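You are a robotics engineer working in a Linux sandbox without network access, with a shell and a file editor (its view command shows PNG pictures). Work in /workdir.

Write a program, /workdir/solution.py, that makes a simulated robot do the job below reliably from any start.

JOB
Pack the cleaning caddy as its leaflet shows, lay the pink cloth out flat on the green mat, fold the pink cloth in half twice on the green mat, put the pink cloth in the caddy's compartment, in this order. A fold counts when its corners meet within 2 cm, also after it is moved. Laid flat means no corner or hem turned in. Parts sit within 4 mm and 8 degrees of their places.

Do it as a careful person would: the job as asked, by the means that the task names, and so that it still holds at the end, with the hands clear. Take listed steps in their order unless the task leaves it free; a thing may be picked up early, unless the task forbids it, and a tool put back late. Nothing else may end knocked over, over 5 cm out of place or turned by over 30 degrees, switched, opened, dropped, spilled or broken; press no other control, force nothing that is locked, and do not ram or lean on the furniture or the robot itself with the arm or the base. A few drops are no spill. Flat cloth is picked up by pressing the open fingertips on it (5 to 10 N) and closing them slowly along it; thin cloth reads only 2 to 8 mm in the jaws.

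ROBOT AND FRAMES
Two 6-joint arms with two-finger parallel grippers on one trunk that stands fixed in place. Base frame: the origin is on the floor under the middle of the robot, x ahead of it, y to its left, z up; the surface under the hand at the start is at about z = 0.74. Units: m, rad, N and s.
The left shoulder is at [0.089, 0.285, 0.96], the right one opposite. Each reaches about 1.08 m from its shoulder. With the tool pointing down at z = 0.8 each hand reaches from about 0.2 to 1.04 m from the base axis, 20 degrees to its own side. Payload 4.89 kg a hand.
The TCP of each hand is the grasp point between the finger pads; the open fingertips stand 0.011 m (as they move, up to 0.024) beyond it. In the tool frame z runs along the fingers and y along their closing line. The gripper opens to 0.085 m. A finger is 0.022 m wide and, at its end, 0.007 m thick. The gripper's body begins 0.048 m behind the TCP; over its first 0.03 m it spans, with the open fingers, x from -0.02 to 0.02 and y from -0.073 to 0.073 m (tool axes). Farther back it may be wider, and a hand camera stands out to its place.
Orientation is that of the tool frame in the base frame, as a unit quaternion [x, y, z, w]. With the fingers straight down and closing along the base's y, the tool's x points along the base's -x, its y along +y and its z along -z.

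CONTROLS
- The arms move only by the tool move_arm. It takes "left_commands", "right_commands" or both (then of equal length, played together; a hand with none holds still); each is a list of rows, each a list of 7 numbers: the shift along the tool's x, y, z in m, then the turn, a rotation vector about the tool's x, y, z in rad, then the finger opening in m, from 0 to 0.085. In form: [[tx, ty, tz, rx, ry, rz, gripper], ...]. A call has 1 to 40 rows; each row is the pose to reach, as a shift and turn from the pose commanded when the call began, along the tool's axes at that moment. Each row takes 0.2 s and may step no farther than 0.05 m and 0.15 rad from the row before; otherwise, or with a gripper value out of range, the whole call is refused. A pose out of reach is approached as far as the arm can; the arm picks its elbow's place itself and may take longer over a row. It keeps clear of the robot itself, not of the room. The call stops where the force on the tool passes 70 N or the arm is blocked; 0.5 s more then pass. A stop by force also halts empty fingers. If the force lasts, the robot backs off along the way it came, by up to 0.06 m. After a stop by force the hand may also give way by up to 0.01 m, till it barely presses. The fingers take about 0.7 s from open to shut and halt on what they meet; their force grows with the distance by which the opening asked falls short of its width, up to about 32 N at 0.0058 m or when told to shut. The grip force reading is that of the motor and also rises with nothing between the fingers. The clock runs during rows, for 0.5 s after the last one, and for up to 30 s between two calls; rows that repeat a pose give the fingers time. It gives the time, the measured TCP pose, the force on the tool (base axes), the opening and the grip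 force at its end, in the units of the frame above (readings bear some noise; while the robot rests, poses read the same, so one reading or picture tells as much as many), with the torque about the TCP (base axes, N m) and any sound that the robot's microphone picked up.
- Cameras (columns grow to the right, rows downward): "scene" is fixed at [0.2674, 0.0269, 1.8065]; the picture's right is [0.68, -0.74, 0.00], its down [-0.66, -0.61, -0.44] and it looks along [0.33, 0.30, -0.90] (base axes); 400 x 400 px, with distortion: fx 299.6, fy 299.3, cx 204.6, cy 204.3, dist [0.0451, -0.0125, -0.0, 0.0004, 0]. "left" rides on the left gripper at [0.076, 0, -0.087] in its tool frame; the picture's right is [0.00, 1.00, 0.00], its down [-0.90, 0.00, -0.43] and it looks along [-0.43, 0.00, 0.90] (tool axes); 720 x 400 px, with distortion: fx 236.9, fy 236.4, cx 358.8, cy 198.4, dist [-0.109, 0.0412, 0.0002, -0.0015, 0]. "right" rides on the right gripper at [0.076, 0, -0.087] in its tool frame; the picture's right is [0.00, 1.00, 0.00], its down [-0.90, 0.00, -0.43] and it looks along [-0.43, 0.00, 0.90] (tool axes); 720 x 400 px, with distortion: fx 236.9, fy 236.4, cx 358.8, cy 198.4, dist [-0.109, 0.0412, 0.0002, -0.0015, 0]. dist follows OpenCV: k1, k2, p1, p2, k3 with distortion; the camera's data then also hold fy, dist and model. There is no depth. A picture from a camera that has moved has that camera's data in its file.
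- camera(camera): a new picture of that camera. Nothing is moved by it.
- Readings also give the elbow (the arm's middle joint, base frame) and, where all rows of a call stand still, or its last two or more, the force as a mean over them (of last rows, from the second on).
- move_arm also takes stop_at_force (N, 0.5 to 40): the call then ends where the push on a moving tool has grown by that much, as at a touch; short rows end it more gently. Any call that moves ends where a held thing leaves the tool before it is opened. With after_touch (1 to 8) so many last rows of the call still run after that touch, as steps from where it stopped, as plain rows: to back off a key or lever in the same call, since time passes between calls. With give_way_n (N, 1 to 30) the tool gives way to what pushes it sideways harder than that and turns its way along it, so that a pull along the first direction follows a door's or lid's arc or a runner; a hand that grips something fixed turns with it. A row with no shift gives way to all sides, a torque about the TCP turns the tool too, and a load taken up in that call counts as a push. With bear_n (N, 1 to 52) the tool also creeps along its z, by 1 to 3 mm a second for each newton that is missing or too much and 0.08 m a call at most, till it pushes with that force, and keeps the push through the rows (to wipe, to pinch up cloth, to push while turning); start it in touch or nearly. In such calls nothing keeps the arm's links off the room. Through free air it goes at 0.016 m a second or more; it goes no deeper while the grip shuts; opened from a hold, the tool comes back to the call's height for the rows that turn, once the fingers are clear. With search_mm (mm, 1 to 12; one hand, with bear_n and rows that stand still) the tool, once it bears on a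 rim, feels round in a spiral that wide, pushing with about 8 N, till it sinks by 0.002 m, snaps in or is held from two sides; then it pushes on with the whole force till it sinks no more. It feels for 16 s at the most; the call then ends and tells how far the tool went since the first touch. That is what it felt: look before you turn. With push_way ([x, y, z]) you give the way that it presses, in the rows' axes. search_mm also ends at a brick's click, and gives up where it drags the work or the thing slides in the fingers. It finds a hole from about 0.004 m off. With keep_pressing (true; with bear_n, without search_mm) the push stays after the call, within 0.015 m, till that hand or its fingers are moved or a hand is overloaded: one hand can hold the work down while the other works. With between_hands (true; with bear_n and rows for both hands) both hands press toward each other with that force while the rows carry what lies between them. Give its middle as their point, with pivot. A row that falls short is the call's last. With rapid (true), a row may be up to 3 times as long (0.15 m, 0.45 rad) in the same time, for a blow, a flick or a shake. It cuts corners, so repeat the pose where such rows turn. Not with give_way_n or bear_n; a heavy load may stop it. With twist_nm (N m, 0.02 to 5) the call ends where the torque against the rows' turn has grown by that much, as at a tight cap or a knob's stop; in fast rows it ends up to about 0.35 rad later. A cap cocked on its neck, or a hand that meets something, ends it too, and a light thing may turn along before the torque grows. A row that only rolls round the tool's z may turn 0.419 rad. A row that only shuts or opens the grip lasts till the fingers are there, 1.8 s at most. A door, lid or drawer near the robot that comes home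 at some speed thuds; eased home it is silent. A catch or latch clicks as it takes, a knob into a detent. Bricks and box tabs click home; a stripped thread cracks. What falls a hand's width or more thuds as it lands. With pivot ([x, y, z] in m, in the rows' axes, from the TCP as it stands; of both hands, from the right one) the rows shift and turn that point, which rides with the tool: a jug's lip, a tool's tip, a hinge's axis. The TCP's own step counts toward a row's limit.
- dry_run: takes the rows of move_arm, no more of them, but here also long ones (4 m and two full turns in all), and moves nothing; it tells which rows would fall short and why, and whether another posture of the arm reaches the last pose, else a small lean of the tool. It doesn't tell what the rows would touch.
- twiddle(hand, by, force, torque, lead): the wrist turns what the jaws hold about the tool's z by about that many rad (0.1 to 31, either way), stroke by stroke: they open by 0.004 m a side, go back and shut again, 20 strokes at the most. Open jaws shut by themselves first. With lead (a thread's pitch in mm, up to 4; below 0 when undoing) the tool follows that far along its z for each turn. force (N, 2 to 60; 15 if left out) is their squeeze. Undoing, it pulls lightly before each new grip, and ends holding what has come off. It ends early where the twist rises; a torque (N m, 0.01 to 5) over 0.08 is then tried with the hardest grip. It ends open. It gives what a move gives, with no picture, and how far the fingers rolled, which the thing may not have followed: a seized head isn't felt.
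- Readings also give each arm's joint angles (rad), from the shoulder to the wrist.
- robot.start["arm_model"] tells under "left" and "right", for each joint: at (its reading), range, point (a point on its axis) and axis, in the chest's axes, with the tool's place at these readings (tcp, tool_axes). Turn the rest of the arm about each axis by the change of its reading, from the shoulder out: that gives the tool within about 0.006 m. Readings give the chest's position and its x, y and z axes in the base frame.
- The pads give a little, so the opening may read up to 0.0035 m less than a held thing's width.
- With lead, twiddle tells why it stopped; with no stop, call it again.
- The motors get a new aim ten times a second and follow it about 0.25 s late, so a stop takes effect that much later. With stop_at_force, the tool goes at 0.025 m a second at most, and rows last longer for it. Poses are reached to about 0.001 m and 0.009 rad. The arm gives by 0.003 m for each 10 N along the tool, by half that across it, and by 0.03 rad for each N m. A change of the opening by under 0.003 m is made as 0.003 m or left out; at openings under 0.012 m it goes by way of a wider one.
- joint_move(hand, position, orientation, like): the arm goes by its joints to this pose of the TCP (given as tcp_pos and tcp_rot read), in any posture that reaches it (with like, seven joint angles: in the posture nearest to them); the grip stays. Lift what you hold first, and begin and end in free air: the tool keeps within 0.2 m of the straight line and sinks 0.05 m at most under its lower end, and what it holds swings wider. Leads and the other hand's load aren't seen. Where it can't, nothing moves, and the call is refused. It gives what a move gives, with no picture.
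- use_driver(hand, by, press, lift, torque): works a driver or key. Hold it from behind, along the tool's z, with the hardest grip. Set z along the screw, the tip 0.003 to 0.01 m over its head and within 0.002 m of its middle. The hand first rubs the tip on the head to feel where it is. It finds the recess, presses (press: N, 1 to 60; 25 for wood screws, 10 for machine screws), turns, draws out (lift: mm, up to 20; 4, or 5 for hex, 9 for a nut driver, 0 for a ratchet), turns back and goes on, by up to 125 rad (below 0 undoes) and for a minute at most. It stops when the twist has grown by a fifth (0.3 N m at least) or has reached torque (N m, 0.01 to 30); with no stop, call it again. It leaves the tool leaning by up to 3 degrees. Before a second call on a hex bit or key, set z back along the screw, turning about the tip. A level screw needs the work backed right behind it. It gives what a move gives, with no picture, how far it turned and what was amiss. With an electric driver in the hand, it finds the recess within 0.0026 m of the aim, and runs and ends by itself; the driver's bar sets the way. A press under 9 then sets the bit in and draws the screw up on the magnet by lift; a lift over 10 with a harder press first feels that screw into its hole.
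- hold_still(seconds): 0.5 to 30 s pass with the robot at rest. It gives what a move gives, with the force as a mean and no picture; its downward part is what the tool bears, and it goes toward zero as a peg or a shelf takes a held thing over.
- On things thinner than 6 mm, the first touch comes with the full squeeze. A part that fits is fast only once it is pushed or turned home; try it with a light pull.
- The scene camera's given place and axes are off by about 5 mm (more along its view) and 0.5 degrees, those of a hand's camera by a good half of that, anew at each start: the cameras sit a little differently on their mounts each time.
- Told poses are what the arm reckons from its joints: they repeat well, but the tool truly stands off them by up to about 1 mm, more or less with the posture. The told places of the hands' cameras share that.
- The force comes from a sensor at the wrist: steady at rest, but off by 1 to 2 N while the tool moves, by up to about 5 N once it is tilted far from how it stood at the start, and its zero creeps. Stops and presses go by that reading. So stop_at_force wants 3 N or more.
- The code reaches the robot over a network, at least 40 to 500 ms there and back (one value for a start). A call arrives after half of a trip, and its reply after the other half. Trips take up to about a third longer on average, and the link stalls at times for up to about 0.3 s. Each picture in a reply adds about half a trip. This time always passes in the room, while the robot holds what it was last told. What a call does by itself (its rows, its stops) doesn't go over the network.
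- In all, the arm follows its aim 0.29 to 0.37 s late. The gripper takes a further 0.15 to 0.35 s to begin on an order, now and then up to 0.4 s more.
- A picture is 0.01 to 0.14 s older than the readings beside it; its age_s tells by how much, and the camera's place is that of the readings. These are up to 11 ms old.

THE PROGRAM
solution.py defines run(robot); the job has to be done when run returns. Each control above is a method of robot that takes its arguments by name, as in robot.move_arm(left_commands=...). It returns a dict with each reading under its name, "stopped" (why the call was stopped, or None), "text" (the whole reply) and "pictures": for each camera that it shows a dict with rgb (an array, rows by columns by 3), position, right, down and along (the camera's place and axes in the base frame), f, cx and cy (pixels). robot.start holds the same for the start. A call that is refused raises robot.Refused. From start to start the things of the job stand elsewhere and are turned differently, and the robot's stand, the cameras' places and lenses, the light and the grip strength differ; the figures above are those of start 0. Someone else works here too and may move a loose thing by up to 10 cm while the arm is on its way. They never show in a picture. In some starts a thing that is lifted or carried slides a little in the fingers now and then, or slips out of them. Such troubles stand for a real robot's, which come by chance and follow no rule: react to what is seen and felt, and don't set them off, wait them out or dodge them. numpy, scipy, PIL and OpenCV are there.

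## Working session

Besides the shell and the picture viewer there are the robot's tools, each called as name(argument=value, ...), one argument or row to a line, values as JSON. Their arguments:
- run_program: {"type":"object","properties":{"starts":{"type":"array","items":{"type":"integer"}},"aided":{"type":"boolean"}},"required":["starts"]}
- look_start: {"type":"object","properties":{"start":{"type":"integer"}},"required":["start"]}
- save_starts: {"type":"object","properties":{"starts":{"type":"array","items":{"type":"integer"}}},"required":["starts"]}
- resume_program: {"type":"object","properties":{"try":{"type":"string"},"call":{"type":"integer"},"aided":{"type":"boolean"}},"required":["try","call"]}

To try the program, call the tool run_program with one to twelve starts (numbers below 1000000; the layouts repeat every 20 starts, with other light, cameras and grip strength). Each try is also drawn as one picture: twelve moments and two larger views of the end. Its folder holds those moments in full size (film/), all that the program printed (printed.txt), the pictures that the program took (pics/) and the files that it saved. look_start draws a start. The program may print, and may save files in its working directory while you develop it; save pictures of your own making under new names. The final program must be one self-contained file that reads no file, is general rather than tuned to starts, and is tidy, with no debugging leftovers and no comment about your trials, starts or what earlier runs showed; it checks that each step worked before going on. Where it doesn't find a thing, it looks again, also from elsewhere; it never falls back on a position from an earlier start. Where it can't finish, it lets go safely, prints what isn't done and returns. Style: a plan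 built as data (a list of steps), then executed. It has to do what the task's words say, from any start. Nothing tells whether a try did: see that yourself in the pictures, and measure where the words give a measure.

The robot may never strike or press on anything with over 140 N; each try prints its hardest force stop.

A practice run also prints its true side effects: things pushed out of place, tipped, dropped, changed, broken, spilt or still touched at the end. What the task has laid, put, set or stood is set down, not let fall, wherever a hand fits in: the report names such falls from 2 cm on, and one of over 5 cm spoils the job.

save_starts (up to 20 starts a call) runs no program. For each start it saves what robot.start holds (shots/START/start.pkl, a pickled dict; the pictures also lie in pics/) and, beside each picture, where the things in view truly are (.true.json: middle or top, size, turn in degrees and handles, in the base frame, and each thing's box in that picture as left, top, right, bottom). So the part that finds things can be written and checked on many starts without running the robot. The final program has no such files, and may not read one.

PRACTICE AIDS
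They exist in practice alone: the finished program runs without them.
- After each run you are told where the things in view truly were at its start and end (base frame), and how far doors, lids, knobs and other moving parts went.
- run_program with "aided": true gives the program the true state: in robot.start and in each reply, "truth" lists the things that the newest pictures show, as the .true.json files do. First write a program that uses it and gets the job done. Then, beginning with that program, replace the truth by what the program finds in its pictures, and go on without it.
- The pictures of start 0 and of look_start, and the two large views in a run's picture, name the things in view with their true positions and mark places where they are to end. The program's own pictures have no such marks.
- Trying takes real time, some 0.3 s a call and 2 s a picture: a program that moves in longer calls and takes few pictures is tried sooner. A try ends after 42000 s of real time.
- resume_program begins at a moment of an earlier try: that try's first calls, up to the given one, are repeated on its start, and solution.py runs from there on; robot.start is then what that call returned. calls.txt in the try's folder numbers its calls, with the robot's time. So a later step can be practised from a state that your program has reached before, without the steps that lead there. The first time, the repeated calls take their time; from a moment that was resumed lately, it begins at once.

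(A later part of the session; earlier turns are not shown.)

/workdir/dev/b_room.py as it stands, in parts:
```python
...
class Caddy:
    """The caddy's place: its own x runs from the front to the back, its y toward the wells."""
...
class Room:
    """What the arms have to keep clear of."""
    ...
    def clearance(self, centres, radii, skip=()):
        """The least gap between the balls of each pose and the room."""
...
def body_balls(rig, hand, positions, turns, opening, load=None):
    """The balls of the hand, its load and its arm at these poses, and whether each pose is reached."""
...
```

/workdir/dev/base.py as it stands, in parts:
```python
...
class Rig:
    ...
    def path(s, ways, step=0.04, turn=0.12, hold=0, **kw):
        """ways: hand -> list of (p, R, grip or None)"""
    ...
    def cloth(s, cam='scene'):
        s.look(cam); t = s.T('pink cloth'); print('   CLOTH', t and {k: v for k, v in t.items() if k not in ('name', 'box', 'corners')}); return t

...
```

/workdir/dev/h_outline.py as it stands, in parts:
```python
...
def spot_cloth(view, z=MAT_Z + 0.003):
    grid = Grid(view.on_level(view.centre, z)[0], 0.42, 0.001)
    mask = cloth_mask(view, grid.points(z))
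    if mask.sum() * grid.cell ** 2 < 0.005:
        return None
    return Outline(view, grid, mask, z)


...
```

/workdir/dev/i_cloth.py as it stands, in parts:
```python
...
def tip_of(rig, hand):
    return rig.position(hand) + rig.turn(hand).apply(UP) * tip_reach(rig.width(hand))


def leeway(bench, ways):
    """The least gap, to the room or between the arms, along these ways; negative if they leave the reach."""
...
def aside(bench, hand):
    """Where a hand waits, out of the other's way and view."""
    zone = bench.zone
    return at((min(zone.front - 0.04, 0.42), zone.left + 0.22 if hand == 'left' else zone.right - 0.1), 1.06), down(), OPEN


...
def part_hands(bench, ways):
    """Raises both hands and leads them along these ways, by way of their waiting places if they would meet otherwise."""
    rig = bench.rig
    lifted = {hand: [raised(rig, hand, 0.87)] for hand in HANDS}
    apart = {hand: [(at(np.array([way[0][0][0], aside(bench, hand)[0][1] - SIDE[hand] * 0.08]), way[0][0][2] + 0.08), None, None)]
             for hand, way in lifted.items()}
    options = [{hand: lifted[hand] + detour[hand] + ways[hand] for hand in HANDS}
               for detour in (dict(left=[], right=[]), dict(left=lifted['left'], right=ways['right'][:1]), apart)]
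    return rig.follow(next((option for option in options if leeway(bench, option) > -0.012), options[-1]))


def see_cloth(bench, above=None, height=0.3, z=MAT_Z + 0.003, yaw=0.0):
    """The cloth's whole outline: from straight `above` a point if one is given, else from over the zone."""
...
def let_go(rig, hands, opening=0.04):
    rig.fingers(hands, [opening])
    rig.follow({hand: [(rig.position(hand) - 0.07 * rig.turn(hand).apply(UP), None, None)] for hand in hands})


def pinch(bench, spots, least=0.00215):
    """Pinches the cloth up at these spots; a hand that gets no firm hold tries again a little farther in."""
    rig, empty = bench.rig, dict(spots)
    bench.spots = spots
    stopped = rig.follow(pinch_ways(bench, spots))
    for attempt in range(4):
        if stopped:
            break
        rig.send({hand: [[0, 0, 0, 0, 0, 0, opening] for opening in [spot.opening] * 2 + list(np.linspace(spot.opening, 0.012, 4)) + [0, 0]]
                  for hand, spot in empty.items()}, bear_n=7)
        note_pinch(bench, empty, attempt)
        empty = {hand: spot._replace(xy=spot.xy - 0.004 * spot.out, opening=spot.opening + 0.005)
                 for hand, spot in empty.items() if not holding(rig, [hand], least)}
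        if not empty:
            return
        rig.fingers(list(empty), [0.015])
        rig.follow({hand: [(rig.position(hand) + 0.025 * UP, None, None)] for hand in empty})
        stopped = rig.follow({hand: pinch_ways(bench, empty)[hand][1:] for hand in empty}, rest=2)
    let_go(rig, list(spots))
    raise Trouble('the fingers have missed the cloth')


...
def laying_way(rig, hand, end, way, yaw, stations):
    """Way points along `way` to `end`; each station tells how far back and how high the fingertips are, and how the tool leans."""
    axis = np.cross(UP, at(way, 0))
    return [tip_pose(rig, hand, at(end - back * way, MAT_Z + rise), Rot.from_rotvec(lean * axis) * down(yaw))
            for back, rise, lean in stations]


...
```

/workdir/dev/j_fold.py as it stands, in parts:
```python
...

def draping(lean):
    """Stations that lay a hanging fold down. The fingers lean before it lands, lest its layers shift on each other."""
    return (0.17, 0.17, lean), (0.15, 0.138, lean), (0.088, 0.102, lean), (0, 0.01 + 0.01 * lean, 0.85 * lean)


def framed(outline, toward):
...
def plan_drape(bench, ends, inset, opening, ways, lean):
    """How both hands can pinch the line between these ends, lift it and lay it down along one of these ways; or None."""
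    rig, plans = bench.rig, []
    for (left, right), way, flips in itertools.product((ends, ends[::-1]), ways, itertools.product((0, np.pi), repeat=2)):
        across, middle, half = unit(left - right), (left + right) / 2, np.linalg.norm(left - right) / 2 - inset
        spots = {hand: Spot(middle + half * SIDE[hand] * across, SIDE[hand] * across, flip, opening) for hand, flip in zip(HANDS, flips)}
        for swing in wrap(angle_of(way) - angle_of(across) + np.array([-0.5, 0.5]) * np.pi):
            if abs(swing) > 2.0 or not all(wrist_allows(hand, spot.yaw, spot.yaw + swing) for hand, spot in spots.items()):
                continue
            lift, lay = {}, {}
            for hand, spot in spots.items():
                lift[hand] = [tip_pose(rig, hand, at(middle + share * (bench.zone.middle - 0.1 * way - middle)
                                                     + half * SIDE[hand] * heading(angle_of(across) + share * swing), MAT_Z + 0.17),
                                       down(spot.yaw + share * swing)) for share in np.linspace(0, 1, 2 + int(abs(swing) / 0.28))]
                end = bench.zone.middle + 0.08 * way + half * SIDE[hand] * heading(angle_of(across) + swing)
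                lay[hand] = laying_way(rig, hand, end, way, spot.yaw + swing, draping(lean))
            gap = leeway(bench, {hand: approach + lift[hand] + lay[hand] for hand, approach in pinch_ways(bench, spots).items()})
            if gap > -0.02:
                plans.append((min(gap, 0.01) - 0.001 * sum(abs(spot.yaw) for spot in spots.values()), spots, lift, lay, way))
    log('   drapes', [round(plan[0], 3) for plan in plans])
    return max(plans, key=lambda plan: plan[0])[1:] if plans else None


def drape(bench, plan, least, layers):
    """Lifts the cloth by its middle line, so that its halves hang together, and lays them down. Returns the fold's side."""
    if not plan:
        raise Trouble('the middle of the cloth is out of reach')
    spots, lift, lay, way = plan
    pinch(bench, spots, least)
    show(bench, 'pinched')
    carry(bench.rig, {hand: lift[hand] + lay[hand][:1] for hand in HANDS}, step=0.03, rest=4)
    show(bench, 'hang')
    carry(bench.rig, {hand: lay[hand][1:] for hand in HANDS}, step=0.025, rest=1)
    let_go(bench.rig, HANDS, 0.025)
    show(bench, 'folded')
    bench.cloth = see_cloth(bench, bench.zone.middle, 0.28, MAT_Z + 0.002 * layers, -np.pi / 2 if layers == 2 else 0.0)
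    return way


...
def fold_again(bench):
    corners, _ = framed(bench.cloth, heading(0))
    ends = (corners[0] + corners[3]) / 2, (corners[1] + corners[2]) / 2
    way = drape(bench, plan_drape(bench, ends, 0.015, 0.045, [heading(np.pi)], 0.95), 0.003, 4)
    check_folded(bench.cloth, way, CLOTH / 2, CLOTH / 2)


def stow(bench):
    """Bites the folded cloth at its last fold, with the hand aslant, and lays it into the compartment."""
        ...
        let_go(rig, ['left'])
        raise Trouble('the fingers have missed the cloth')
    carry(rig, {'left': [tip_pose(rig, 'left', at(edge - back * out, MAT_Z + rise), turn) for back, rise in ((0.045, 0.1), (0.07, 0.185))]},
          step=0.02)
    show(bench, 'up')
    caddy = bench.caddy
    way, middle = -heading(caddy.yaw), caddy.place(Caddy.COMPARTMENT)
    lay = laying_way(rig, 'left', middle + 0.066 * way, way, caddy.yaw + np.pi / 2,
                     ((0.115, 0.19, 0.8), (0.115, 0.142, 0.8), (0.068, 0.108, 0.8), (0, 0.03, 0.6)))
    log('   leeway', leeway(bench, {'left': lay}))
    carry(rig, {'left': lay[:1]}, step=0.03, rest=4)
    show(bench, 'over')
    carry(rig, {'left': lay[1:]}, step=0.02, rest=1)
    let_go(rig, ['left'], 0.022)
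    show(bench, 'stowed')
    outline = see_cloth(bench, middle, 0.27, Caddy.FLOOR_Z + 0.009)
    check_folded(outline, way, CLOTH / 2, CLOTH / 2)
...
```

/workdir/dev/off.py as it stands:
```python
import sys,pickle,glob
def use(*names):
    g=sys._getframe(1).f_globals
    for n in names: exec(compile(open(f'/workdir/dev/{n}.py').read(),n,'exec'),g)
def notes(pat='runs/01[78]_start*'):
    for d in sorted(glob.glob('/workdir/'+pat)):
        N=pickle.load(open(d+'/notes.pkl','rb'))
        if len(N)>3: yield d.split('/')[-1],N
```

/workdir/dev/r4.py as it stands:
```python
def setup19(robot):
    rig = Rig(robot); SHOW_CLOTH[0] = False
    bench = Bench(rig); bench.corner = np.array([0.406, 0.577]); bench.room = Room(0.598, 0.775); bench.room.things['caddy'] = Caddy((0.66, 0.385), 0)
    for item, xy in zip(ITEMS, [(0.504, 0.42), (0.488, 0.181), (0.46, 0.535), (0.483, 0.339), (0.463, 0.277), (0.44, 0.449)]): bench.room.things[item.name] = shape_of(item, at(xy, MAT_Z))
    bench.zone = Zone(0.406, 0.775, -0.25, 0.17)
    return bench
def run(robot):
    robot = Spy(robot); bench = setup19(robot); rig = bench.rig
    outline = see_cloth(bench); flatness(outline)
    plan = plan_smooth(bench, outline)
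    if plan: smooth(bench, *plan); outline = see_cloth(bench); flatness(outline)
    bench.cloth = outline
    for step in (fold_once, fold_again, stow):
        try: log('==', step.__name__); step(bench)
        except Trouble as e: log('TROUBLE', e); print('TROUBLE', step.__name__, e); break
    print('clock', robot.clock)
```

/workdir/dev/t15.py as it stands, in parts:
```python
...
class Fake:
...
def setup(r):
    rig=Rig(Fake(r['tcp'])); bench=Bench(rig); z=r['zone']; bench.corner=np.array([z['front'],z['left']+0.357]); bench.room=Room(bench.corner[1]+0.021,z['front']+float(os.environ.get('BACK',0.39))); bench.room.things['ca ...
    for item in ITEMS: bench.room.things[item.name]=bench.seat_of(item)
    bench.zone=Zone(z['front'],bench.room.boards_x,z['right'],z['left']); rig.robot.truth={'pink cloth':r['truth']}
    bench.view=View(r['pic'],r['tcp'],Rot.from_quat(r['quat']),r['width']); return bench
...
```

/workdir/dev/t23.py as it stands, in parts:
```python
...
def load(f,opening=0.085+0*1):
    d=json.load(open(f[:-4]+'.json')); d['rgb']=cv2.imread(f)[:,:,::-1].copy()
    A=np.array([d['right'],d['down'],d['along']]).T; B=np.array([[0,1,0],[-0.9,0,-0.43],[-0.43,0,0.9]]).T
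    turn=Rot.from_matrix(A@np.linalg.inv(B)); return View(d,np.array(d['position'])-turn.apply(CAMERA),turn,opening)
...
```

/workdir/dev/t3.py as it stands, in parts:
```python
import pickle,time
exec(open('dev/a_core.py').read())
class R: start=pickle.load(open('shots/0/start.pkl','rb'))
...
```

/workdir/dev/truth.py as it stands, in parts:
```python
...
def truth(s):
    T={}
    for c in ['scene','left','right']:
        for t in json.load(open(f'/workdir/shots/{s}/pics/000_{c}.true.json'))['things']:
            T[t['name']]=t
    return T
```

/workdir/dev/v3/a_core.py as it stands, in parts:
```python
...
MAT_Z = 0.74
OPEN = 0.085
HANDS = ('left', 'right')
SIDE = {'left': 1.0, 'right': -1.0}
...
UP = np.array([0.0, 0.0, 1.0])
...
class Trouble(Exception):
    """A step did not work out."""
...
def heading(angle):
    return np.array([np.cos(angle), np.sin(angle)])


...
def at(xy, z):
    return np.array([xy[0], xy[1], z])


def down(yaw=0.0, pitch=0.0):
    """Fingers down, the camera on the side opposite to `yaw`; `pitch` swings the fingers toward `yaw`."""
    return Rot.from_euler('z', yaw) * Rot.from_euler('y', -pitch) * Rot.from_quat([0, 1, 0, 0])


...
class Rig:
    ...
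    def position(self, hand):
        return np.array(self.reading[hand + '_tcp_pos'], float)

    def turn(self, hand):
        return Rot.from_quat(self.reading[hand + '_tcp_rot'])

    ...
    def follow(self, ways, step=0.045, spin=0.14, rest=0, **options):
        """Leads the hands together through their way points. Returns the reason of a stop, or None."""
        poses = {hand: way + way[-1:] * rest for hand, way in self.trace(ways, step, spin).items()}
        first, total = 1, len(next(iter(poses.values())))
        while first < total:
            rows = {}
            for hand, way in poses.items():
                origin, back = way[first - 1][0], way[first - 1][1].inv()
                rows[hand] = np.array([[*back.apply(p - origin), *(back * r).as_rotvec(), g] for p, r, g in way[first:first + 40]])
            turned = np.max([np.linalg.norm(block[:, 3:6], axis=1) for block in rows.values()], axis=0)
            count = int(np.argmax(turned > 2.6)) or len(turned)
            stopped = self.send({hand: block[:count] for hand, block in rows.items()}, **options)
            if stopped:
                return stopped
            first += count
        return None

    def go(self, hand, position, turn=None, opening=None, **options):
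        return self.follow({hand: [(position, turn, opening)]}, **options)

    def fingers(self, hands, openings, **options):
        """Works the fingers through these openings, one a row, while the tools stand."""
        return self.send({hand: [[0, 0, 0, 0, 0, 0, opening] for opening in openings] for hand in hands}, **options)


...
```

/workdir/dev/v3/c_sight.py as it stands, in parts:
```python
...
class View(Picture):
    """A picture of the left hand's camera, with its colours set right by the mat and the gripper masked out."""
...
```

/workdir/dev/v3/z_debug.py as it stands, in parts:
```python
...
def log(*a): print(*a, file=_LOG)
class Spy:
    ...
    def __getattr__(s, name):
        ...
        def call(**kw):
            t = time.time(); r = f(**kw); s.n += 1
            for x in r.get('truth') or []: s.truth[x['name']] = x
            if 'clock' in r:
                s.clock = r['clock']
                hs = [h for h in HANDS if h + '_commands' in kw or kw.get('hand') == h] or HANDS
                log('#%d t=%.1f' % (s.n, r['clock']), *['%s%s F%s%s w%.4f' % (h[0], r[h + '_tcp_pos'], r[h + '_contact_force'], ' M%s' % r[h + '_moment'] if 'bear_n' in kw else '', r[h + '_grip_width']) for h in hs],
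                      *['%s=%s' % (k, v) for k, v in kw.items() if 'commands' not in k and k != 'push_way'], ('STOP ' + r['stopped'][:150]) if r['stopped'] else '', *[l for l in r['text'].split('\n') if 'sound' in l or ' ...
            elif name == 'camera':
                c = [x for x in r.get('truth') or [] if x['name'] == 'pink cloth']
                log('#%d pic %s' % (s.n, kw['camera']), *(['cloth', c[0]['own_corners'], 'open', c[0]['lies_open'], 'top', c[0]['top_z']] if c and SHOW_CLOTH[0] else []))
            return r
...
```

```bash
cd /workdir; cp -r dev/v3 /tmp/v3 2>/dev/null; mkdir -p dev/v4; cp dev/[a-j]_*.py dev/z_debug.py dev/v4/
python3 - <<'E'
import re
def sub(f,a,b):
    s=open(f).read(); assert s.count(a)==1,(f,a,s.count(a)); open(f,'w').write(s.replace(a,b))
sub('dev/a_core.py',"""            if stopped:
                return stopped
            first += count
""","""            first += count
            if not stopped and max(np.linalg.norm(way[first - 1][0] - self.position(hand)) for hand, way in poses.items()) > 0.025:
                stopped = 'a hand has fallen short of its place'
            if stopped:
                return stopped
""")
sub('dev/i_cloth.py',"""    return rig.follow(next((option for option in options if leeway(bench, option) > -0.012), options[-1]))
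""","""    for option in sorted(options, key=lambda option: -round(min(leeway(bench, option), 0.005), 3))[:1] + options[-1:]:
        stopped = rig.follow(option)
        if not stopped:
            return
    raise Trouble(stopped)
""")
sub('dev/j_fold.py',"""def draping(lean):
    \"\"\"Stations that lay a hanging fold down. The fingers lean before it lands, lest its layers shift on each other.\"\"\"
    return (0.17, 0.17, lean), (0.15, 0.138, lean), (0.088, 0.102, lean), (0, 0.01 + 0.01 * lean, 0.85 * lean)
""","""def draping(lean):
    \"\"\"Stations that lay a hanging fold down. The fingers lean before it lands, lest its layers shift on each other.\"\"\"
    last = min(lean, 0.8)
    return (0.2, 0.17, lean), (0.18, 0.132, lean), (0.12, 0.095, lean), (0.04, 0.012 + 0.01 * last, last), (0, 0.009 + 0.01 * last, last)
""")
sub('dev/j_fold.py',"bench.zone.middle - 0.1 * way - middle","bench.zone.middle - 0.09 * way - middle")
sub('dev/j_fold.py',"end = bench.zone.middle + 0.08 * way","end = bench.zone.middle + 0.095 * way")
sub('dev/j_fold.py',"0.015, 0.045, [heading(np.pi)], 0.95)","0.015, 0.06, [heading(np.pi)], 1.25)")
sub('dev/j_fold.py',"((0.115, 0.19, 0.8), (0.115, 0.142, 0.8), (0.068, 0.108, 0.8), (0, 0.03, 0.6)))","((0.115, 0.19, 1.25), (0.115, 0.135, 1.25), (0.068, 0.103, 1.2), (0.03, 0.065, 0.95), (0, 0.03, 0.6)))")
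sub('dev/z_debug.py',"""            if 'clock' in r:
""","""            if 'clock' in r:
                if not r['stopped'] and any(w in r['text'] for w in ('short', 'near', 'reach')): log('   TEXT', ' / '.join(l for l in r['text'].split('\\n') if any(w in l for w in ('short', 'near', 'reach')))[:300])
""")
E
cat >> dev/z_debug.py <<'E'
DROP = [None]
def note_fallen(bench, item, shape):
    t = bench.rig.robot.truth.get(item.name)
    log('   FALLEN', item.name, None if shape is None else (shape.middle.round(4).tolist(), shape.axis.round(2).tolist()), 'true', {k: t[k] for k in t if k not in ('name', 'box')} if t else None)
def note_lifted(bench, item, held, grasp):
    if DROP[0] == item.name:
        DROP[0] = None; rig = bench.rig; log('   TEST DROP', item.name)
        rig.go('left', rig.position('left') + 0.03 * UP, Rot.from_rotvec(0.45 * at(heading(RNG.uniform(0, 6.28)), 0)) * rig.turn('left')); rig.fingers(['left'], [grasp.opening]); rig.go('left', rig.position('left') + 0.04 * UP, rest=4); rig.fingers(['left'], [0])
E
cat > dev/r5.py <<'E'
def run(robot):
    robot = Spy(robot); bench = setup19(robot); rig = bench.rig
    bench.cloth = see_cloth(bench, bench.zone.middle, 0.28, MAT_Z + 0.004, -np.pi / 2)
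    for step in (fold_again, stow):
        try: log('==', step.__name__); step(bench)
        except Trouble as e: log('TROUBLE', e); print('TROUBLE', step.__name__, e); break
    print('clock', robot.clock)
E
cat dev/t24.py; python3 - <<'E'
import pickle,numpy as np
R=pickle.load(open('/workdir/runs/024_start19/cloth.pkl','rb')); print(R[0]['truth'])
E
```

```text
import sys; sys.path.insert(0,'/workdir/dev')
import t15; from t15 import *
t15.log=print
def fake_see(bench,above=None,height=0.3,z=0,yaw=0):
    rig=bench.rig; rig.follow({'left':[raised(rig,'left'),(at(bench.zone.middle,1.0),down(),OPEN)],'right':[raised(rig,'right'),aside(bench,'right')]})
    class O:
        def frame(s): return bench.zone.middle+np.array([[-1,-1],[1,-1],[1,1],[-1,1]])*[0.147,0.0735],0.0
    return O()
t15.see_cloth=fake_see; t15.show=lambda *a:None; t15.note_pinch=lambda *a:None; t15.check_folded=lambda *a:None
for d,n in (('022_start219',198),('022_start212',196),('022_start221',179),('022_start216',217),('022_start214',195),('022_start222',312),('022_start215',216)):
    r=[r for r in pickle.load(open('/workdir/runs/%s/cloth.pkl'%d,'rb')) if r['n']==n][0]
    bench=setup(r); o=bench.cloth=spot_cloth(bench.view); record(bench,o) if 0 else None; print('==',d,'front %.2f mid'%bench.zone.front,bench.zone.middle.round(2),flatness(o))
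    if n not in (198,196,179,217): continue
    t=time.time(); p=plan_smooth(bench,o); print('smooth',p and [({h:round(s.yaw,1) for h,s in sp.items()},round(l,3)) for sp,l in p[0]],round(time.time()-t,1))
    t15.note_choice=lambda bench,tips,beliefs,taken,w: print('  choice',[(tips[i].xy.round(2).tolist(),round(beliefs[i],2)) for i in taken],round(w,2),'true',np.array(r['truth']['own_corners'])[:,:2].round(2).tolist())
    m=next_move(bench,o,[],False); print(m[0].__name__, m[1][-1] if m[0].__name__=='spread' else '')
    if n in (198,196,179,217):
        t=time.time(); fold_once(bench); fold_again(bench); print(round(time.time()-t,1))
{'name': 'pink cloth', 'centre': [0.596, -0.033, 0.742], 'corners': [[0.455, 0.116, 0.744], [0.453, -0.177, 0.741], [0.735, -0.175, 0.744], [0.742, 0.106, 0.741]], 'top_z': 0.753, 'own_corners': [[0.742, 0.106, 0.741], [0.455, 0.116, 0.744], [0.453, -0.177, 0.741], [0.735, -0.175, 0.744]], 'lies_open': 0.95}
```

```bash
cd /workdir; cat dev/t15.py; timeout 500 python3 dev/t24.py 2>&1 | grep -E '==|drapes|Error|Trouble|line'; dev/mk.sh h_outline.py i_cloth.py j_fold.py z_debug.py r5.py
```

```text
import sys,os; sys.path.insert(0,'/workdir/dev'); os.chdir('/tmp')
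from off import *
use('a_core','b_room','c_sight','d_items','f_bench','g_pack','h_outline','i_cloth','j_fold','z_debug')
log=lambda *a: print(*a) if any(k in str(a[0]) for k in ('CHOICE','lanes','leeway','no way')) else None
class Fake:
    def __init__(s,tcp):
        s.start={'arm_model':MODEL,'chest position':[0,0,0.96],'chest axes':np.eye(3),'left_tcp_pos':tcp,'left_tcp_rot':[0,1,0,0],'right_tcp_pos':[0.4369,-0.279,1.06],'right_tcp_rot':[0,1,0,0],'left_grip_width':0.085,'right_grip_width':0.085}; s.n=0; s.truth={}
    def move_arm(s,**kw):
        r=dict(s.start); r['stopped']=None
        for h in HANDS:
            if h+'_commands' in kw:
                rows=np.array(kw[h+'_commands']); assert len(rows)<=40
                if kw.get('stop_at_force')==4: rows=rows[:8]; r['stopped']='force'
                d=np.diff(np.r_[np.zeros((1,3)),rows[:,:3]],axis=0); assert np.linalg.norm(d,axis=1).max()<=(0.15 if kw.get('rapid') else 0.05)
                Rr=Rot.from_quat(r[h+'_tcp_rot']); r[h+'_tcp_pos']=np.array(r[h+'_tcp_pos'])+Rr.apply(rows[-1,:3]); r[h+'_tcp_rot']=(Rr*Rot.from_rotvec(rows[-1,3:6])).as_quat(); r[h+'_grip_width']=max(rows[-1,6],0.0035)
        s.start=r; return r
def setup(r):
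    rig=Rig(Fake(r['tcp'])); bench=Bench(rig); z=r['zone']; bench.corner=np.array([z['front'],z['left']+0.357]); bench.room=Room(bench.corner[1]+0.021,z['front']+float(os.environ.get('BACK',0.39))); bench.room.things['caddy']=Caddy((z['front']+0.253,z['left']+0.165),0)
    for item in ITEMS: bench.room.things[item.name]=bench.seat_of(item)
    bench.zone=Zone(z['front'],bench.room.boards_x,z['right'],z['left']); rig.robot.truth={'pink cloth':r['truth']}
    bench.view=View(r['pic'],r['tcp'],Rot.from_quat(r['quat']),r['width']); return bench
if __name__=='__main__':
  for a in sys.argv[1:]:
    d,ks=a.split(':'); R=pickle.load(open(glob.glob('/workdir/runs/*'+d+'/cloth.pkl')[-1],'rb'))
    for k in ks.split(','):
        r=R[int(k)]; bench=setup(r); o=spot_cloth(bench.view); record(bench,o)
        t=time.time(); routine,plan,held=next_move(bench,o,[],False); print(d,k,'front %.2f'%bench.zone.front,routine.__name__,{h:round(float(b),2) for h,b in held.items()},round(time.time()-t,1),'s')
        try: routine(bench,*plan)
        except Trouble as e: print(e)
== 022_start219 front 0.41 mid [ 0.59 -0.02] 0.010407501733397773
   drapes [0.007, 0.007, 0.007, 0.007]
   drapes [np.float64(-0.01)]
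== 022_start212 front 0.35 mid [0.53 0.13] 0.012656354354186827
   drapes [0.007, 0.007, 0.007, 0.007]
   drapes []
  File "/workdir/dev/t24.py", line 18, in <module>
  File "j_fold", line 75, in fold_again
  File "j_fold", line 52, in drape
t15.Trouble: the middle of the cloth is out of reach
```

```bash
cd /workdir; cat > dev/t25.py <<'E'
import sys; sys.path.insert(0,'/workdir/dev')
import t15; from t15 import *
r=[r for r in pickle.load(open('/workdir/runs/022_start212/cloth.pkl','rb')) if r['n']==196][0]
bench=setup(r); rig=bench.rig
for front in (0.355,0.455,0.555):
  for my in (-0.03,0.13):
    bench.room=Room(my+0.62,front+0.37); bench.room.things['caddy']=Caddy((front+0.253,my+0.4),0)
    print('front',front,'y',my)
    for lean in (0.6,0.8,0.95,1.1,1.25,1.4):
        out=[]
        for back,rise,l in draping(lean):
            s=''
            W={}
            for hand in HANDS:
                end=np.array([front+0.18-0.095,my+SIDE[hand]*0.059])
                p,t,_=laying_way(rig,hand,end,heading(np.pi),-SIDE[hand]*np.pi/2,[(back,rise,l)])[0]
                c,rad,ok=body_balls(rig,hand,p[None],Rot.concatenate([t]),0.04); W[hand]=(c[0],rad)
                s+='%s%4d '%('+' if ok[0] else '!',1000*bench.room.clearance(c,rad)[0])
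            g=(np.linalg.norm(W['left'][0][:,None]-W['right'][0],axis=-1)-W['left'][1][:,None]-W['right'][1]).min()
            out.append(s+'g%4d'%(1000*g))
        print('  %.2f'%lean,' | '.join(out))
E
python3 dev/t25.py
```

```text
front 0.355 y -0.03
  0.60 + 115 + 115 g  -5 | + 121 + 121 g  -5 | +  84 +  84 g  -5 | +   7 +   7 g  -5 | +   4 +   4 g  -5
  0.80 + 121 + 121 g  -5 | + 116 + 116 g  -5 | +  79 +  79 g  -5 | +   4 +   4 g  -5 | +   1 +   1 g  -5
  0.95 + 125 + 125 g  -6 | + 113 + 113 g  -5 | +  76 +  76 g  -6 | +   4 +   4 g  -5 | +   1 +   1 g  -5
  1.10 + 127 + 129 g  -5 | + 100 + 109 g  -5 | +  73 +  73 g  -5 | +   4 +   4 g  -5 | +   1 +   1 g  -5
  1.25 +  88 + 103 g  -6 | +  66 +  65 g  -6 | +  30 +  29 g  -6 | +   4 +   4 g  -5 | +   1 +   1 g  -5
  1.40 +  53 +  60 g  -5 | +  22 +  22 g  -5 | + -14 + -14 g  -5 | +   4 +   4 g  -5 | +   1 +   1 g  -5
front 0.355 y 0.13
  0.60 + 115 + 115 g  -5 | + 121 + 121 g  -5 | +  84 +  84 g  -5 | +   7 +   7 g  -5 | +   4 +   4 g  -5
  0.80 + 121 + 121 g  -5 | + 116 + 116 g  -5 | +  79 +  79 g  -6 | +   4 +   4 g  -5 | !   1 +   1 g  -5
  0.95 + 125 + 125 g  -6 | + 113 + 113 g  -6 | +  76 +  76 g  -6 | +   4 +   4 g  -5 | !   1 +   1 g  -5
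  1.10 + 129 + 129 g  -6 | + 107 + 110 g  -6 | +  70 +  73 g  -6 | +   4 +   4 g  -5 | !   1 +   1 g  -5
  1.25 + 102 + 105 g  -5 | +  64 +  68 g  -5 | +  27 +  32 g  -6 | +   4 +   4 g  -5 | !   1 +   1 g  -5
  1.40 +  59 +  60 g  -5 | +  21 +  23 g  -5 | ! -15 + -13 g  -6 | +   4 +   4 g  -5 | !   1 +   1 g  -5
front 0.455 y -0.03
  0.60 + 115 + 115 g  -5 | + 121 + 121 g  -5 | +  84 +  84 g  -5 | +   7 +   7 g  -5 | +   4 +   4 g  -5
  0.80 + 121 + 121 g  -5 | + 116 + 116 g  -5 | +  79 +  79 g  -5 | +   4 +   4 g  -5 | +   1 +   1 g  -5
  0.95 + 125 + 125 g  -6 | + 113 + 113 g  -5 | +  76 +  76 g  -6 | +   4 +   4 g  -5 | +   1 +   1 g  -5
  1.10 + 129 + 129 g  -5 | + 106 + 108 g  -5 | +  73 +  71 g  -5 | +   4 +   4 g  -5 | +   1 +   1 g  -5
  1.25 +  93 + 102 g  -6 | +  65 +  65 g  -6 | +  29 +  28 g  -6 | +   4 +   4 g  -5 | +   1 +   1 g  -5
  1.40 +  58 +  59 g  -5 | +  22 +  21 g  -5 | + -14 + -14 g  -5 | +   4 +   4 g  -5 | +   1 +   1 g  -5
front 0.455 y 0.13
  0.60 + 115 + 115 g  -5 | + 121 + 121 g  -5 | +  84 +  84 g  -5 | +   7 +   7 g  -5 | +   4 +   4 g  -5
  0.80 + 121 + 121 g  -5 | + 116 + 116 g  -5 | +  79 +  79 g  -6 | +   4 +   4 g  -5 | +   1 +   1 g  -5
  0.95 + 125 + 125 g  -6 | + 113 + 113 g  -6 | +  76 +  76 g  -6 | +   4 +   4 g  -5 | +   1 +   1 g  -5
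  1.10 + 129 + 129 g  -6 | + 107 + 110 g  -6 | +  70 +  73 g  -6 | +   4 +   4 g  -5 | +   1 +   1 g  -5
  1.25 + 102 + 104 g  -5 | +  64 +  66 g  -5 | +  27 +  30 g  -6 | +   4 +   4 g  -5 | +   1 +   1 g  -5
  1.40 +  59 +  60 g  -5 | +  21 +  22 g  -5 | + -15 + -14 g  -6 | +   4 +   4 g  -5 | +   1 +   1 g  -5
front 0.555 y -0.03
  0.60 + 115 + 115 g  -5 | + 121 + 121 g  -5 | +  84 +  84 g  -5 | +   7 +   7 g  -5 | +   4 +   4 g  -5
  0.80 + 121 + 121 g  -5 | + 116 + 116 g  -5 | +  79 +  79 g  -5 | +   4 +   4 g  -5 | +   1 +   1 g  -5
  0.95 + 125 + 125 g  -6 | + 113 + 113 g  -5 | +  76 +  76 g  -6 | +   4 +   4 g  -5 | +   1 +   1 g  -5
  1.10 + 129 + 129 g  -5 | + 108 + 107 g  -5 | +  72 +  71 g  -5 | +   4 +   4 g  -5 | +   1 +   1 g  -5
  1.25 +  97 + 102 g  -6 | +  65 +  64 g  -6 | +  28 +  27 g  -6 | +   4 +   4 g  -5 | +   1 +   1 g  -5
  1.40 +  60 +  59 g  -5 | +  22 +  21 g  -5 | + -14 + -15 g  -5 | +   4 +   4 g  -5 | +   1 +   1 g  -5
front 0.555 y 0.13
  0.60 + 115 + 115 g  -5 | + 121 + 121 g  -5 | +  84 +  84 g  -5 | +   7 +   7 g  -5 | +   4 +   4 g  -5
  0.80 + 121 + 121 g  -5 | + 116 + 116 g  -5 | +  79 +  79 g  -6 | +   4 +   4 g  -5 | +   1 +   1 g  -5
  0.95 + 125 + 125 g  -6 | + 113 + 113 g  -6 | +  76 +  76 g  -6 | +   4 +   4 g  -5 | +   1 +   1 g  -5
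  1.10 + 129 + 129 g  -6 | + 106 + 110 g  -6 | +  70 +  73 g  -6 | +   4 +   4 g  -5 | +   1 +   1 g  -5
  1.25 + 102 + 103 g  -5 | +  64 +  66 g  -5 | +  27 +  29 g  -6 | +   4 +   4 g  -5 | +   1 +   1 g  -5
  1.40 +  59 +  60 g  -5 | +  21 +  22 g  -5 | + -15 + -14 g  -6 | +   4 +   4 g  -5 | +   1 +   1 g  -5
```

```bash
cd /workdir; python3 - <<'E'
def sub(f,a,b):
    s=open(f).read(); assert s.count(a)==1,(f,a,s.count(a)); open(f,'w').write(s.replace(a,b))
sub('dev/j_fold.py',"    rig, plans = bench.rig, []\n    for (left, right)","    rig, centre, plans = bench.rig, np.maximum(bench.zone.middle, [0.575, -np.inf]), []\n    for (left, right)")
sub('dev/j_fold.py',"bench.zone.middle - 0.09 * way - middle","centre - 0.09 * way - middle")
sub('dev/j_fold.py',"end = bench.zone.middle + 0.095 * way","end = centre + 0.095 * way")
sub('dev/j_fold.py',"see_cloth(bench, bench.zone.middle, 0.28,","see_cloth(bench, middle, 0.28,")
sub('dev/j_fold.py',"    let_go(bench.rig, HANDS, 0.025)\n","    middle = np.mean([tip_of(bench.rig, hand)[:2] for hand in HANDS], axis=0) - 0.065 * way\n    let_go(bench.rig, HANDS, 0.025)\n")
E
timeout 500 python3 dev/t24.py 2>&1 | grep -E '==|drapes|Error|Trouble|line'; dev/mk.sh h_outline.py i_cloth.py j_fold.py z_debug.py r5.py
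```

```text
== 022_start219 front 0.41 mid [ 0.59 -0.02] 0.010407501733397773
   drapes [0.007, 0.007, 0.007, 0.007]
   drapes [np.float64(-0.01)]
== 022_start212 front 0.35 mid [0.53 0.13] 0.012656354354186827
   drapes [0.007, 0.007, 0.007, 0.007]
   drapes [np.float64(-0.01)]
== 022_start221 front 0.46 mid [0.64 0.03] 0.021714528283030776
   drapes [0.007, 0.007, 0.007, 0.007]
   drapes [np.float64(-0.01)]
== 022_start216 front 0.50 mid [0.68 0.08] 0.03148731710333136
   drapes [0.007, 0.007, 0.007, np.float64(0.007)]
   drapes [np.float64(-0.01)]
== 022_start214 front 0.35 mid [0.53 0.13] 0.03316864580058338
== 022_start222 front 0.46 mid [0.64 0.03] 0.05835558034441643
== 022_start215 front 0.45 mid [ 0.63 -0.02] 0.06612031569359225
```

resume_program(
  try="024_start19",
  call=61,
  aided=true,
)

```text
start 19: the program crashed; ended at 168 s after 0 calls; force stops 0; side effects: none; picture: runs/025_start19/film.png
truly, at the start (base frame, m): alcohol bottle middle [0.504, 0.42, 0.789], turned -70.0 degrees; contact cleaner can middle [0.488, 0.181, 0.792], turned -43.0 degrees; swab tube middle [0.46, 0.535, 0.785], turned 162.0 degrees; flux pen middle [0.483, 0.339, 0.799], turned -90.0 degrees; grease pot middle [0.463, 0.277, 0.765], turned -107.0 degrees; solder tube middle [0.44, 0.449, 0.783], turned -91.0 degrees; pink cloth middle [0.655, -0.044, 0.758], its own corners [[0.617, -0.074, 0.741], [0.6, 0.005, 0.75], [0.568, -0.04, 0.752], [0.794, -0.105, 0.753]], 25% lying open; green mat top [0.748, -0.062, 0.74], turned 90.0 degrees; caddy's compartment top [0.66, 0.323, 0.745], turned 90.0 degrees; direction contact pad middle [0.473, -0.3, 0.75], turned -90.0 degrees; cleaning caddy middle [0.66, 0.385, 0.755], turned -90.0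 degrees; menu key middle [0.723, -0.265, 0.747], turned -90.0 degrees; direction key middle [0.663, -0.315, 0.747], turned -90.0 degrees; front shell middle [0.563, -0.365, 0.752], turned -90.0 degrees; menu key middle [0.723, -0.315, 0.747], turned -90.0 degrees; button contact pad middle [0.473, -0.375, 0.75], turned -90.0 degrees
truly, at the end (base frame, m): alcohol bottle middle [0.504, 0.42, 0.789], turned -70.0 degrees; contact cleaner can middle [0.488, 0.181, 0.792], turned -43.0 degrees; swab tube middle [0.46, 0.535, 0.785], turned 162.0 degrees; flux pen middle [0.483, 0.339, 0.799], turned -90.0 degrees; grease pot middle [0.463, 0.277, 0.765], turned -107.0 degrees; solder tube middle [0.44, 0.449, 0.783], turned -91.0 degrees; pink cloth middle [0.586, -0.057, 0.743], its own corners [[0.73, 0.01, 0.743], [0.738, 0.012, 0.745], [0.443, 0.012, 0.745], [0.435, 0.01, 0.742]], 51% lying open; green mat top [0.748, -0.062, 0.74], turned 90.0 degrees; caddy's compartment top [0.66, 0.323, 0.745], turned 90.0 degrees; menu key middle [0.723, -0.265, 0.747], turned -90.0 degrees; direction contact pad middle [0.473, -0.3, 0.75], turned -90.0 degrees; direction key middle [0.663, -0.315, 0.747], turned -90.0 degrees; menu key middle [0.723, -0.315, 0.747], turned -90.0 degrees; front shell middle [0.563, -0.365, 0.752], turned -90.0 degrees; button contact pad middle [0.473, -0.375, 0.75], turned -90.0 degrees; menu contact pad middle [0.473, -0.445, 0.75], turned -90.0 degrees
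Traceback (most recent call last):
  File "solution.py", line 1690, in run
    robot = Spy(robot); bench = setup19(robot); rig = bench.rig
                                ^^^^^^^
NameError: name 'setup19' is not defined
```

```bash
cd /workdir; sed -n '/fold_again/,$p' runs/025_start19/log.txt | cut -c1-240
```

```text
(no output)
```

```bash
cd /workdir; python3 - <<'E'
s=open('dev/r4.py').read(); i=s.index('def run(robot)')
open('dev/z_debug.py','a').write(s[:i]); open('dev/r4.py','w').write(s[i:])
E
dev/mk.sh h_outline.py i_cloth.py j_fold.py z_debug.py r5.py; grep -c 'def setup19' solution.py
```

```text
1
```

resume_program(
  try="024_start19",
  call=61,
  aided=true,
)

```text
start 19: the program ran to its end; ended at 170 s after 2 calls; force stops 0; side effects: none; picture: runs/026_start19/film.png
truly, at the start (base frame, m): alcohol bottle middle [0.504, 0.42, 0.789], turned -70.0 degrees; contact cleaner can middle [0.488, 0.181, 0.792], turned -43.0 degrees; swab tube middle [0.46, 0.535, 0.785], turned 162.0 degrees; flux pen middle [0.483, 0.339, 0.799], turned -90.0 degrees; grease pot middle [0.463, 0.277, 0.765], turned -107.0 degrees; solder tube middle [0.44, 0.449, 0.783], turned -91.0 degrees; pink cloth middle [0.655, -0.044, 0.758], its own corners [[0.617, -0.074, 0.741], [0.6, 0.005, 0.75], [0.568, -0.04, 0.752], [0.794, -0.105, 0.753]], 25% lying open; green mat top [0.748, -0.062, 0.74], turned 90.0 degrees; caddy's compartment top [0.66, 0.323, 0.745], turned 90.0 degrees; direction contact pad middle [0.473, -0.3, 0.75], turned -90.0 degrees; cleaning caddy middle [0.66, 0.385, 0.755], turned -90.0 degrees; menu key middle [0.723, -0.265, 0.747], turned -90.0 degrees; direction key middle [0.663, -0.315, 0.747], turned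 -90.0 degrees; front shell middle [0.563, -0.365, 0.752], turned -90.0 degrees; menu key middle [0.723, -0.315, 0.747], turned -90.0 degrees; button contact pad middle [0.473, -0.375, 0.75], turned -90.0 degrees
truly, at the end (base frame, m): alcohol bottle middle [0.504, 0.42, 0.789], turned -70.0 degrees; contact cleaner can middle [0.488, 0.181, 0.792], turned -43.0 degrees; swab tube middle [0.46, 0.535, 0.785], turned 162.0 degrees; flux pen middle [0.483, 0.339, 0.799], turned -90.0 degrees; grease pot middle [0.463, 0.277, 0.765], turned -107.0 degrees; solder tube middle [0.44, 0.449, 0.783], turned -91.0 degrees; pink cloth middle [0.586, -0.057, 0.743], its own corners [[0.73, 0.01, 0.743], [0.738, 0.012, 0.745], [0.443, 0.012, 0.745], [0.435, 0.01, 0.742]], 51% lying open; green mat top [0.748, -0.062, 0.74], turned 90.0 degrees; caddy's compartment top [0.66, 0.323, 0.745], turned 90.0 degrees; menu key middle [0.723, -0.265, 0.747], turned -90.0 degrees; direction contact pad middle [0.473, -0.3, 0.75], turned -90.0 degrees; direction key middle [0.663, -0.315, 0.747], turned -90.0 degrees; menu key middle [0.723, -0.315, 0.747], turned -90.0 degrees; front shell middle [0.563, -0.365, 0.752], turned -90.0 degrees; button contact pad middle [0.473, -0.375, 0.75], turned -90.0 degrees; menu contact pad middle [0.473, -0.445, 0.75], turned -90.0 degrees
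TROUBLE fold_again the middle of the cloth is out of reach
clock 169.7
```

```bash
cd /workdir; sed -n '/fold_again/,$p' runs/026_start19/log.txt | cut -c1-240
```

```text
== fold_again
   drapes []
TROUBLE the middle of the cloth is out of reach
```

```bash
cd /workdir; sed -i 's/^    for item, xy in zip(ITEMS, \[(0.504.*$/    for item in ITEMS: bench.room.things[item.name] = bench.seat_of(item)/' dev/z_debug.py; cat > dev/t26.py <<'E'
import sys; sys.path.insert(0,'/workdir/dev')
import t15; from t15 import *
t15.log=print
r=pickle.load(open('/workdir/runs/026_start19/cloth.pkl','rb'))[-1]
f=Fake(r['tcp']); f.start['left_tcp_rot']=r['quat']; bench=setup19(f); bench.view=View(r['pic'],r['tcp'],Rot.from_quat(r['quat']),r['width']); bench.cloth=spot_cloth(bench.view)
t15.show=lambda *a:None; t15.note_pinch=lambda *a:None; t15.check_folded=lambda *a:None
class O:
    def frame(s): return np.array([0.565,-0.04])+np.array([[-1,-1],[1,-1],[1,1],[-1,1]])*0.0735,0.0
    line=np.zeros((3,2)); middle=np.zeros(2)
def see(bench,*a):
    part_hands(bench,{'left':[(at(bench.zone.middle,0.92),down(),OPEN)],'right':[aside(bench,'right')]}); return O()
t15.see_cloth=see
fold_again(bench); stow(bench)
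E
python3 dev/t26.py; dev/mk.sh h_outline.py i_cloth.py j_fold.py z_debug.py r5.py
```

```text
   drapes [np.float64(-0.007)]
   leeway 0.002943262103638155
   in caddy [0.66  0.323] [-0.66  -0.323]
```

resume_program(
  try="024_start19",
  call=61,
  aided=true,
)

```text
start 19: the program ran to its end; ended at 185 s after 5 calls; force stops 0; side effects: caddy cleaner is still touched; caddy wiper is still touched; picture: runs/027_start19/film.png
truly, at the start (base frame, m): alcohol bottle middle [0.504, 0.42, 0.789], turned -70.0 degrees; contact cleaner can middle [0.488, 0.181, 0.792], turned -43.0 degrees; swab tube middle [0.46, 0.535, 0.785], turned 162.0 degrees; flux pen middle [0.483, 0.339, 0.799], turned -90.0 degrees; grease pot middle [0.463, 0.277, 0.765], turned -107.0 degrees; solder tube middle [0.44, 0.449, 0.783], turned -91.0 degrees; pink cloth middle [0.655, -0.044, 0.758], its own corners [[0.617, -0.074, 0.741], [0.6, 0.005, 0.75], [0.568, -0.04, 0.752], [0.794, -0.105, 0.753]], 25% lying open; green mat top [0.748, -0.062, 0.74], turned 90.0 degrees; caddy's compartment top [0.66, 0.323, 0.745], turned 90.0 degrees; direction contact pad middle [0.473, -0.3, 0.75], turned -90.0 degrees; cleaning caddy middle [0.66, 0.385, 0.755], turned -90.0 degrees; menu key middle [0.723, -0.265, 0.747], turned -90.0 degrees; direction key middle [0.663, -0.315, 0.747], turned -90.0 degrees; front shell middle [0.563, -0.365, 0.752], turned -90.0 degrees; menu key middle [0.723, -0.315, 0.747], turned -90.0 degrees; button contact pad middle [0.473, -0.375, 0.75], turned -90.0 degrees
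truly, at the end (base frame, m): swab tube middle [0.46, 0.535, 0.785], turned 162.0 degrees; flux pen middle [0.483, 0.339, 0.799], turned -90.0 degrees; grease pot middle [0.463, 0.277, 0.765], turned -107.0 degrees; solder tube middle [0.44, 0.449, 0.783], turned -91.0 degrees; pink cloth middle [0.702, -0.059, 0.846], its own corners [[0.749, -0.096, 0.759], [0.712, 0.0, 0.784], [0.686, 0.04, 0.79], [0.753, -0.074, 0.752]], 12% lying open; green mat top [0.748, -0.062, 0.74], turned 90.0 degrees; caddy's compartment top [0.66, 0.323, 0.745], turned 90.0 degrees; direction key middle [0.663, -0.315, 0.747], turned -90.0 degrees; menu key middle [0.723, -0.315, 0.747], turned -90.0 degrees; leaflet middle [0.886, 0.23, 0.873], turned -91.0 degrees; direction contact pad middle [0.473, -0.3, 0.75], turned -90.0 degrees; front shell middle [0.563, -0.365, 0.752], turned -90.0 degrees; button contact pad middle [0.473, -0.375, 0.75], turned -90.0 degrees; leaflet middle [0.897, -0.465, 0.873], turned -90.0 degrees; cleaning caddy middle [0.66, 0.385, 0.755], turned -90.0 degrees
TROUBLE fold_again stopped in row 21 (left hand): the arm was blocked (forearm on something outside); the commanded pose is now the measured one
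clock 185.3
```

```bash
cd /workdir; sed -n '/fold_again/,$p' runs/027_start19/log.txt | cut -c1-240
```

```text
== fold_again
   drapes [np.float64(-0.007)]
#3 t=176.1 l[0.5886, 0.0037, 0.7666] F[0.4, 0.5, 0.0] w0.0602 r[0.5893, -0.1164, 0.7677] F[0.2, -0.5, 0.6] w0.0605  (14s)
#4 t=180.5 l[0.5892, 0.0024, 0.7671] F[1.1, -0.4, 5.9] M[-0.03, 0.05, 0.02] w0.0112 r[0.5895, -0.1164, 0.766] F[0.5, -1.1, 8.3] M[0.18, 0.04, 0.0] w0.0096 bear_n=7  (46s)
   PINCH left try 0 open 0.060 w 0.0112 corner 2 120mm
   PINCH right try 0 open 0.060 w 0.0096 corner 0 173mm
   TRUE pinched [[0.71, 0.009, 0.743], [0.716, 0.009, 0.746], [0.469, 0.012, 0.745], [0.458, 0.008, 0.742]] 01 7 23 12 03 252 12 247 02 241 13 258 open 0.43
#5 t=185.3 l[0.6675, 0.0207, 0.9186] F[3.9, -0.5, -0.2] w0.0102 r[0.6681, -0.1005, 0.914] F[2.1, 4.0, -1.7] w0.0035 STOP stopped in row 21 (left hand): the arm was blocked (forearm on something outside); the commanded pose is now the measur
TROUBLE stopped in row 21 (left hand): the arm was blocked (forearm on something outside); the commanded pose is now the measured one
```

```bash
cd /workdir; ls runs/027_start19/film runs/027_start19/pics runs/023_start19/pics; python3 -c "
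import cv2;print(cv2.imread('runs/027_start19/film.png').shape)"
```

```text
runs/023_start19/pics:
060_left.json
060_left.png
063_left.json
063_left.png
073_left.json
073_left.png
084_left.json
084_left.png
086_left.json
086_left.png
088_left.json
088_left.png
091_left.json
091_left.png
101_left.json
101_left.png
103_left.json
103_left.png
116_left.json
116_left.png

runs/027_start19/film:
00_168s.png
01_168s.png
02_168s.png
03_180s.png
04_180s.png
05_180s.png
06_180s.png
07_180s.png
08_180s.png
09_185s.png
10_185s.png
11_185s.png

runs/027_start19/pics:
085_left.json
085_left.png
087_left.json
087_left.png
(1000, 1280, 3)
```

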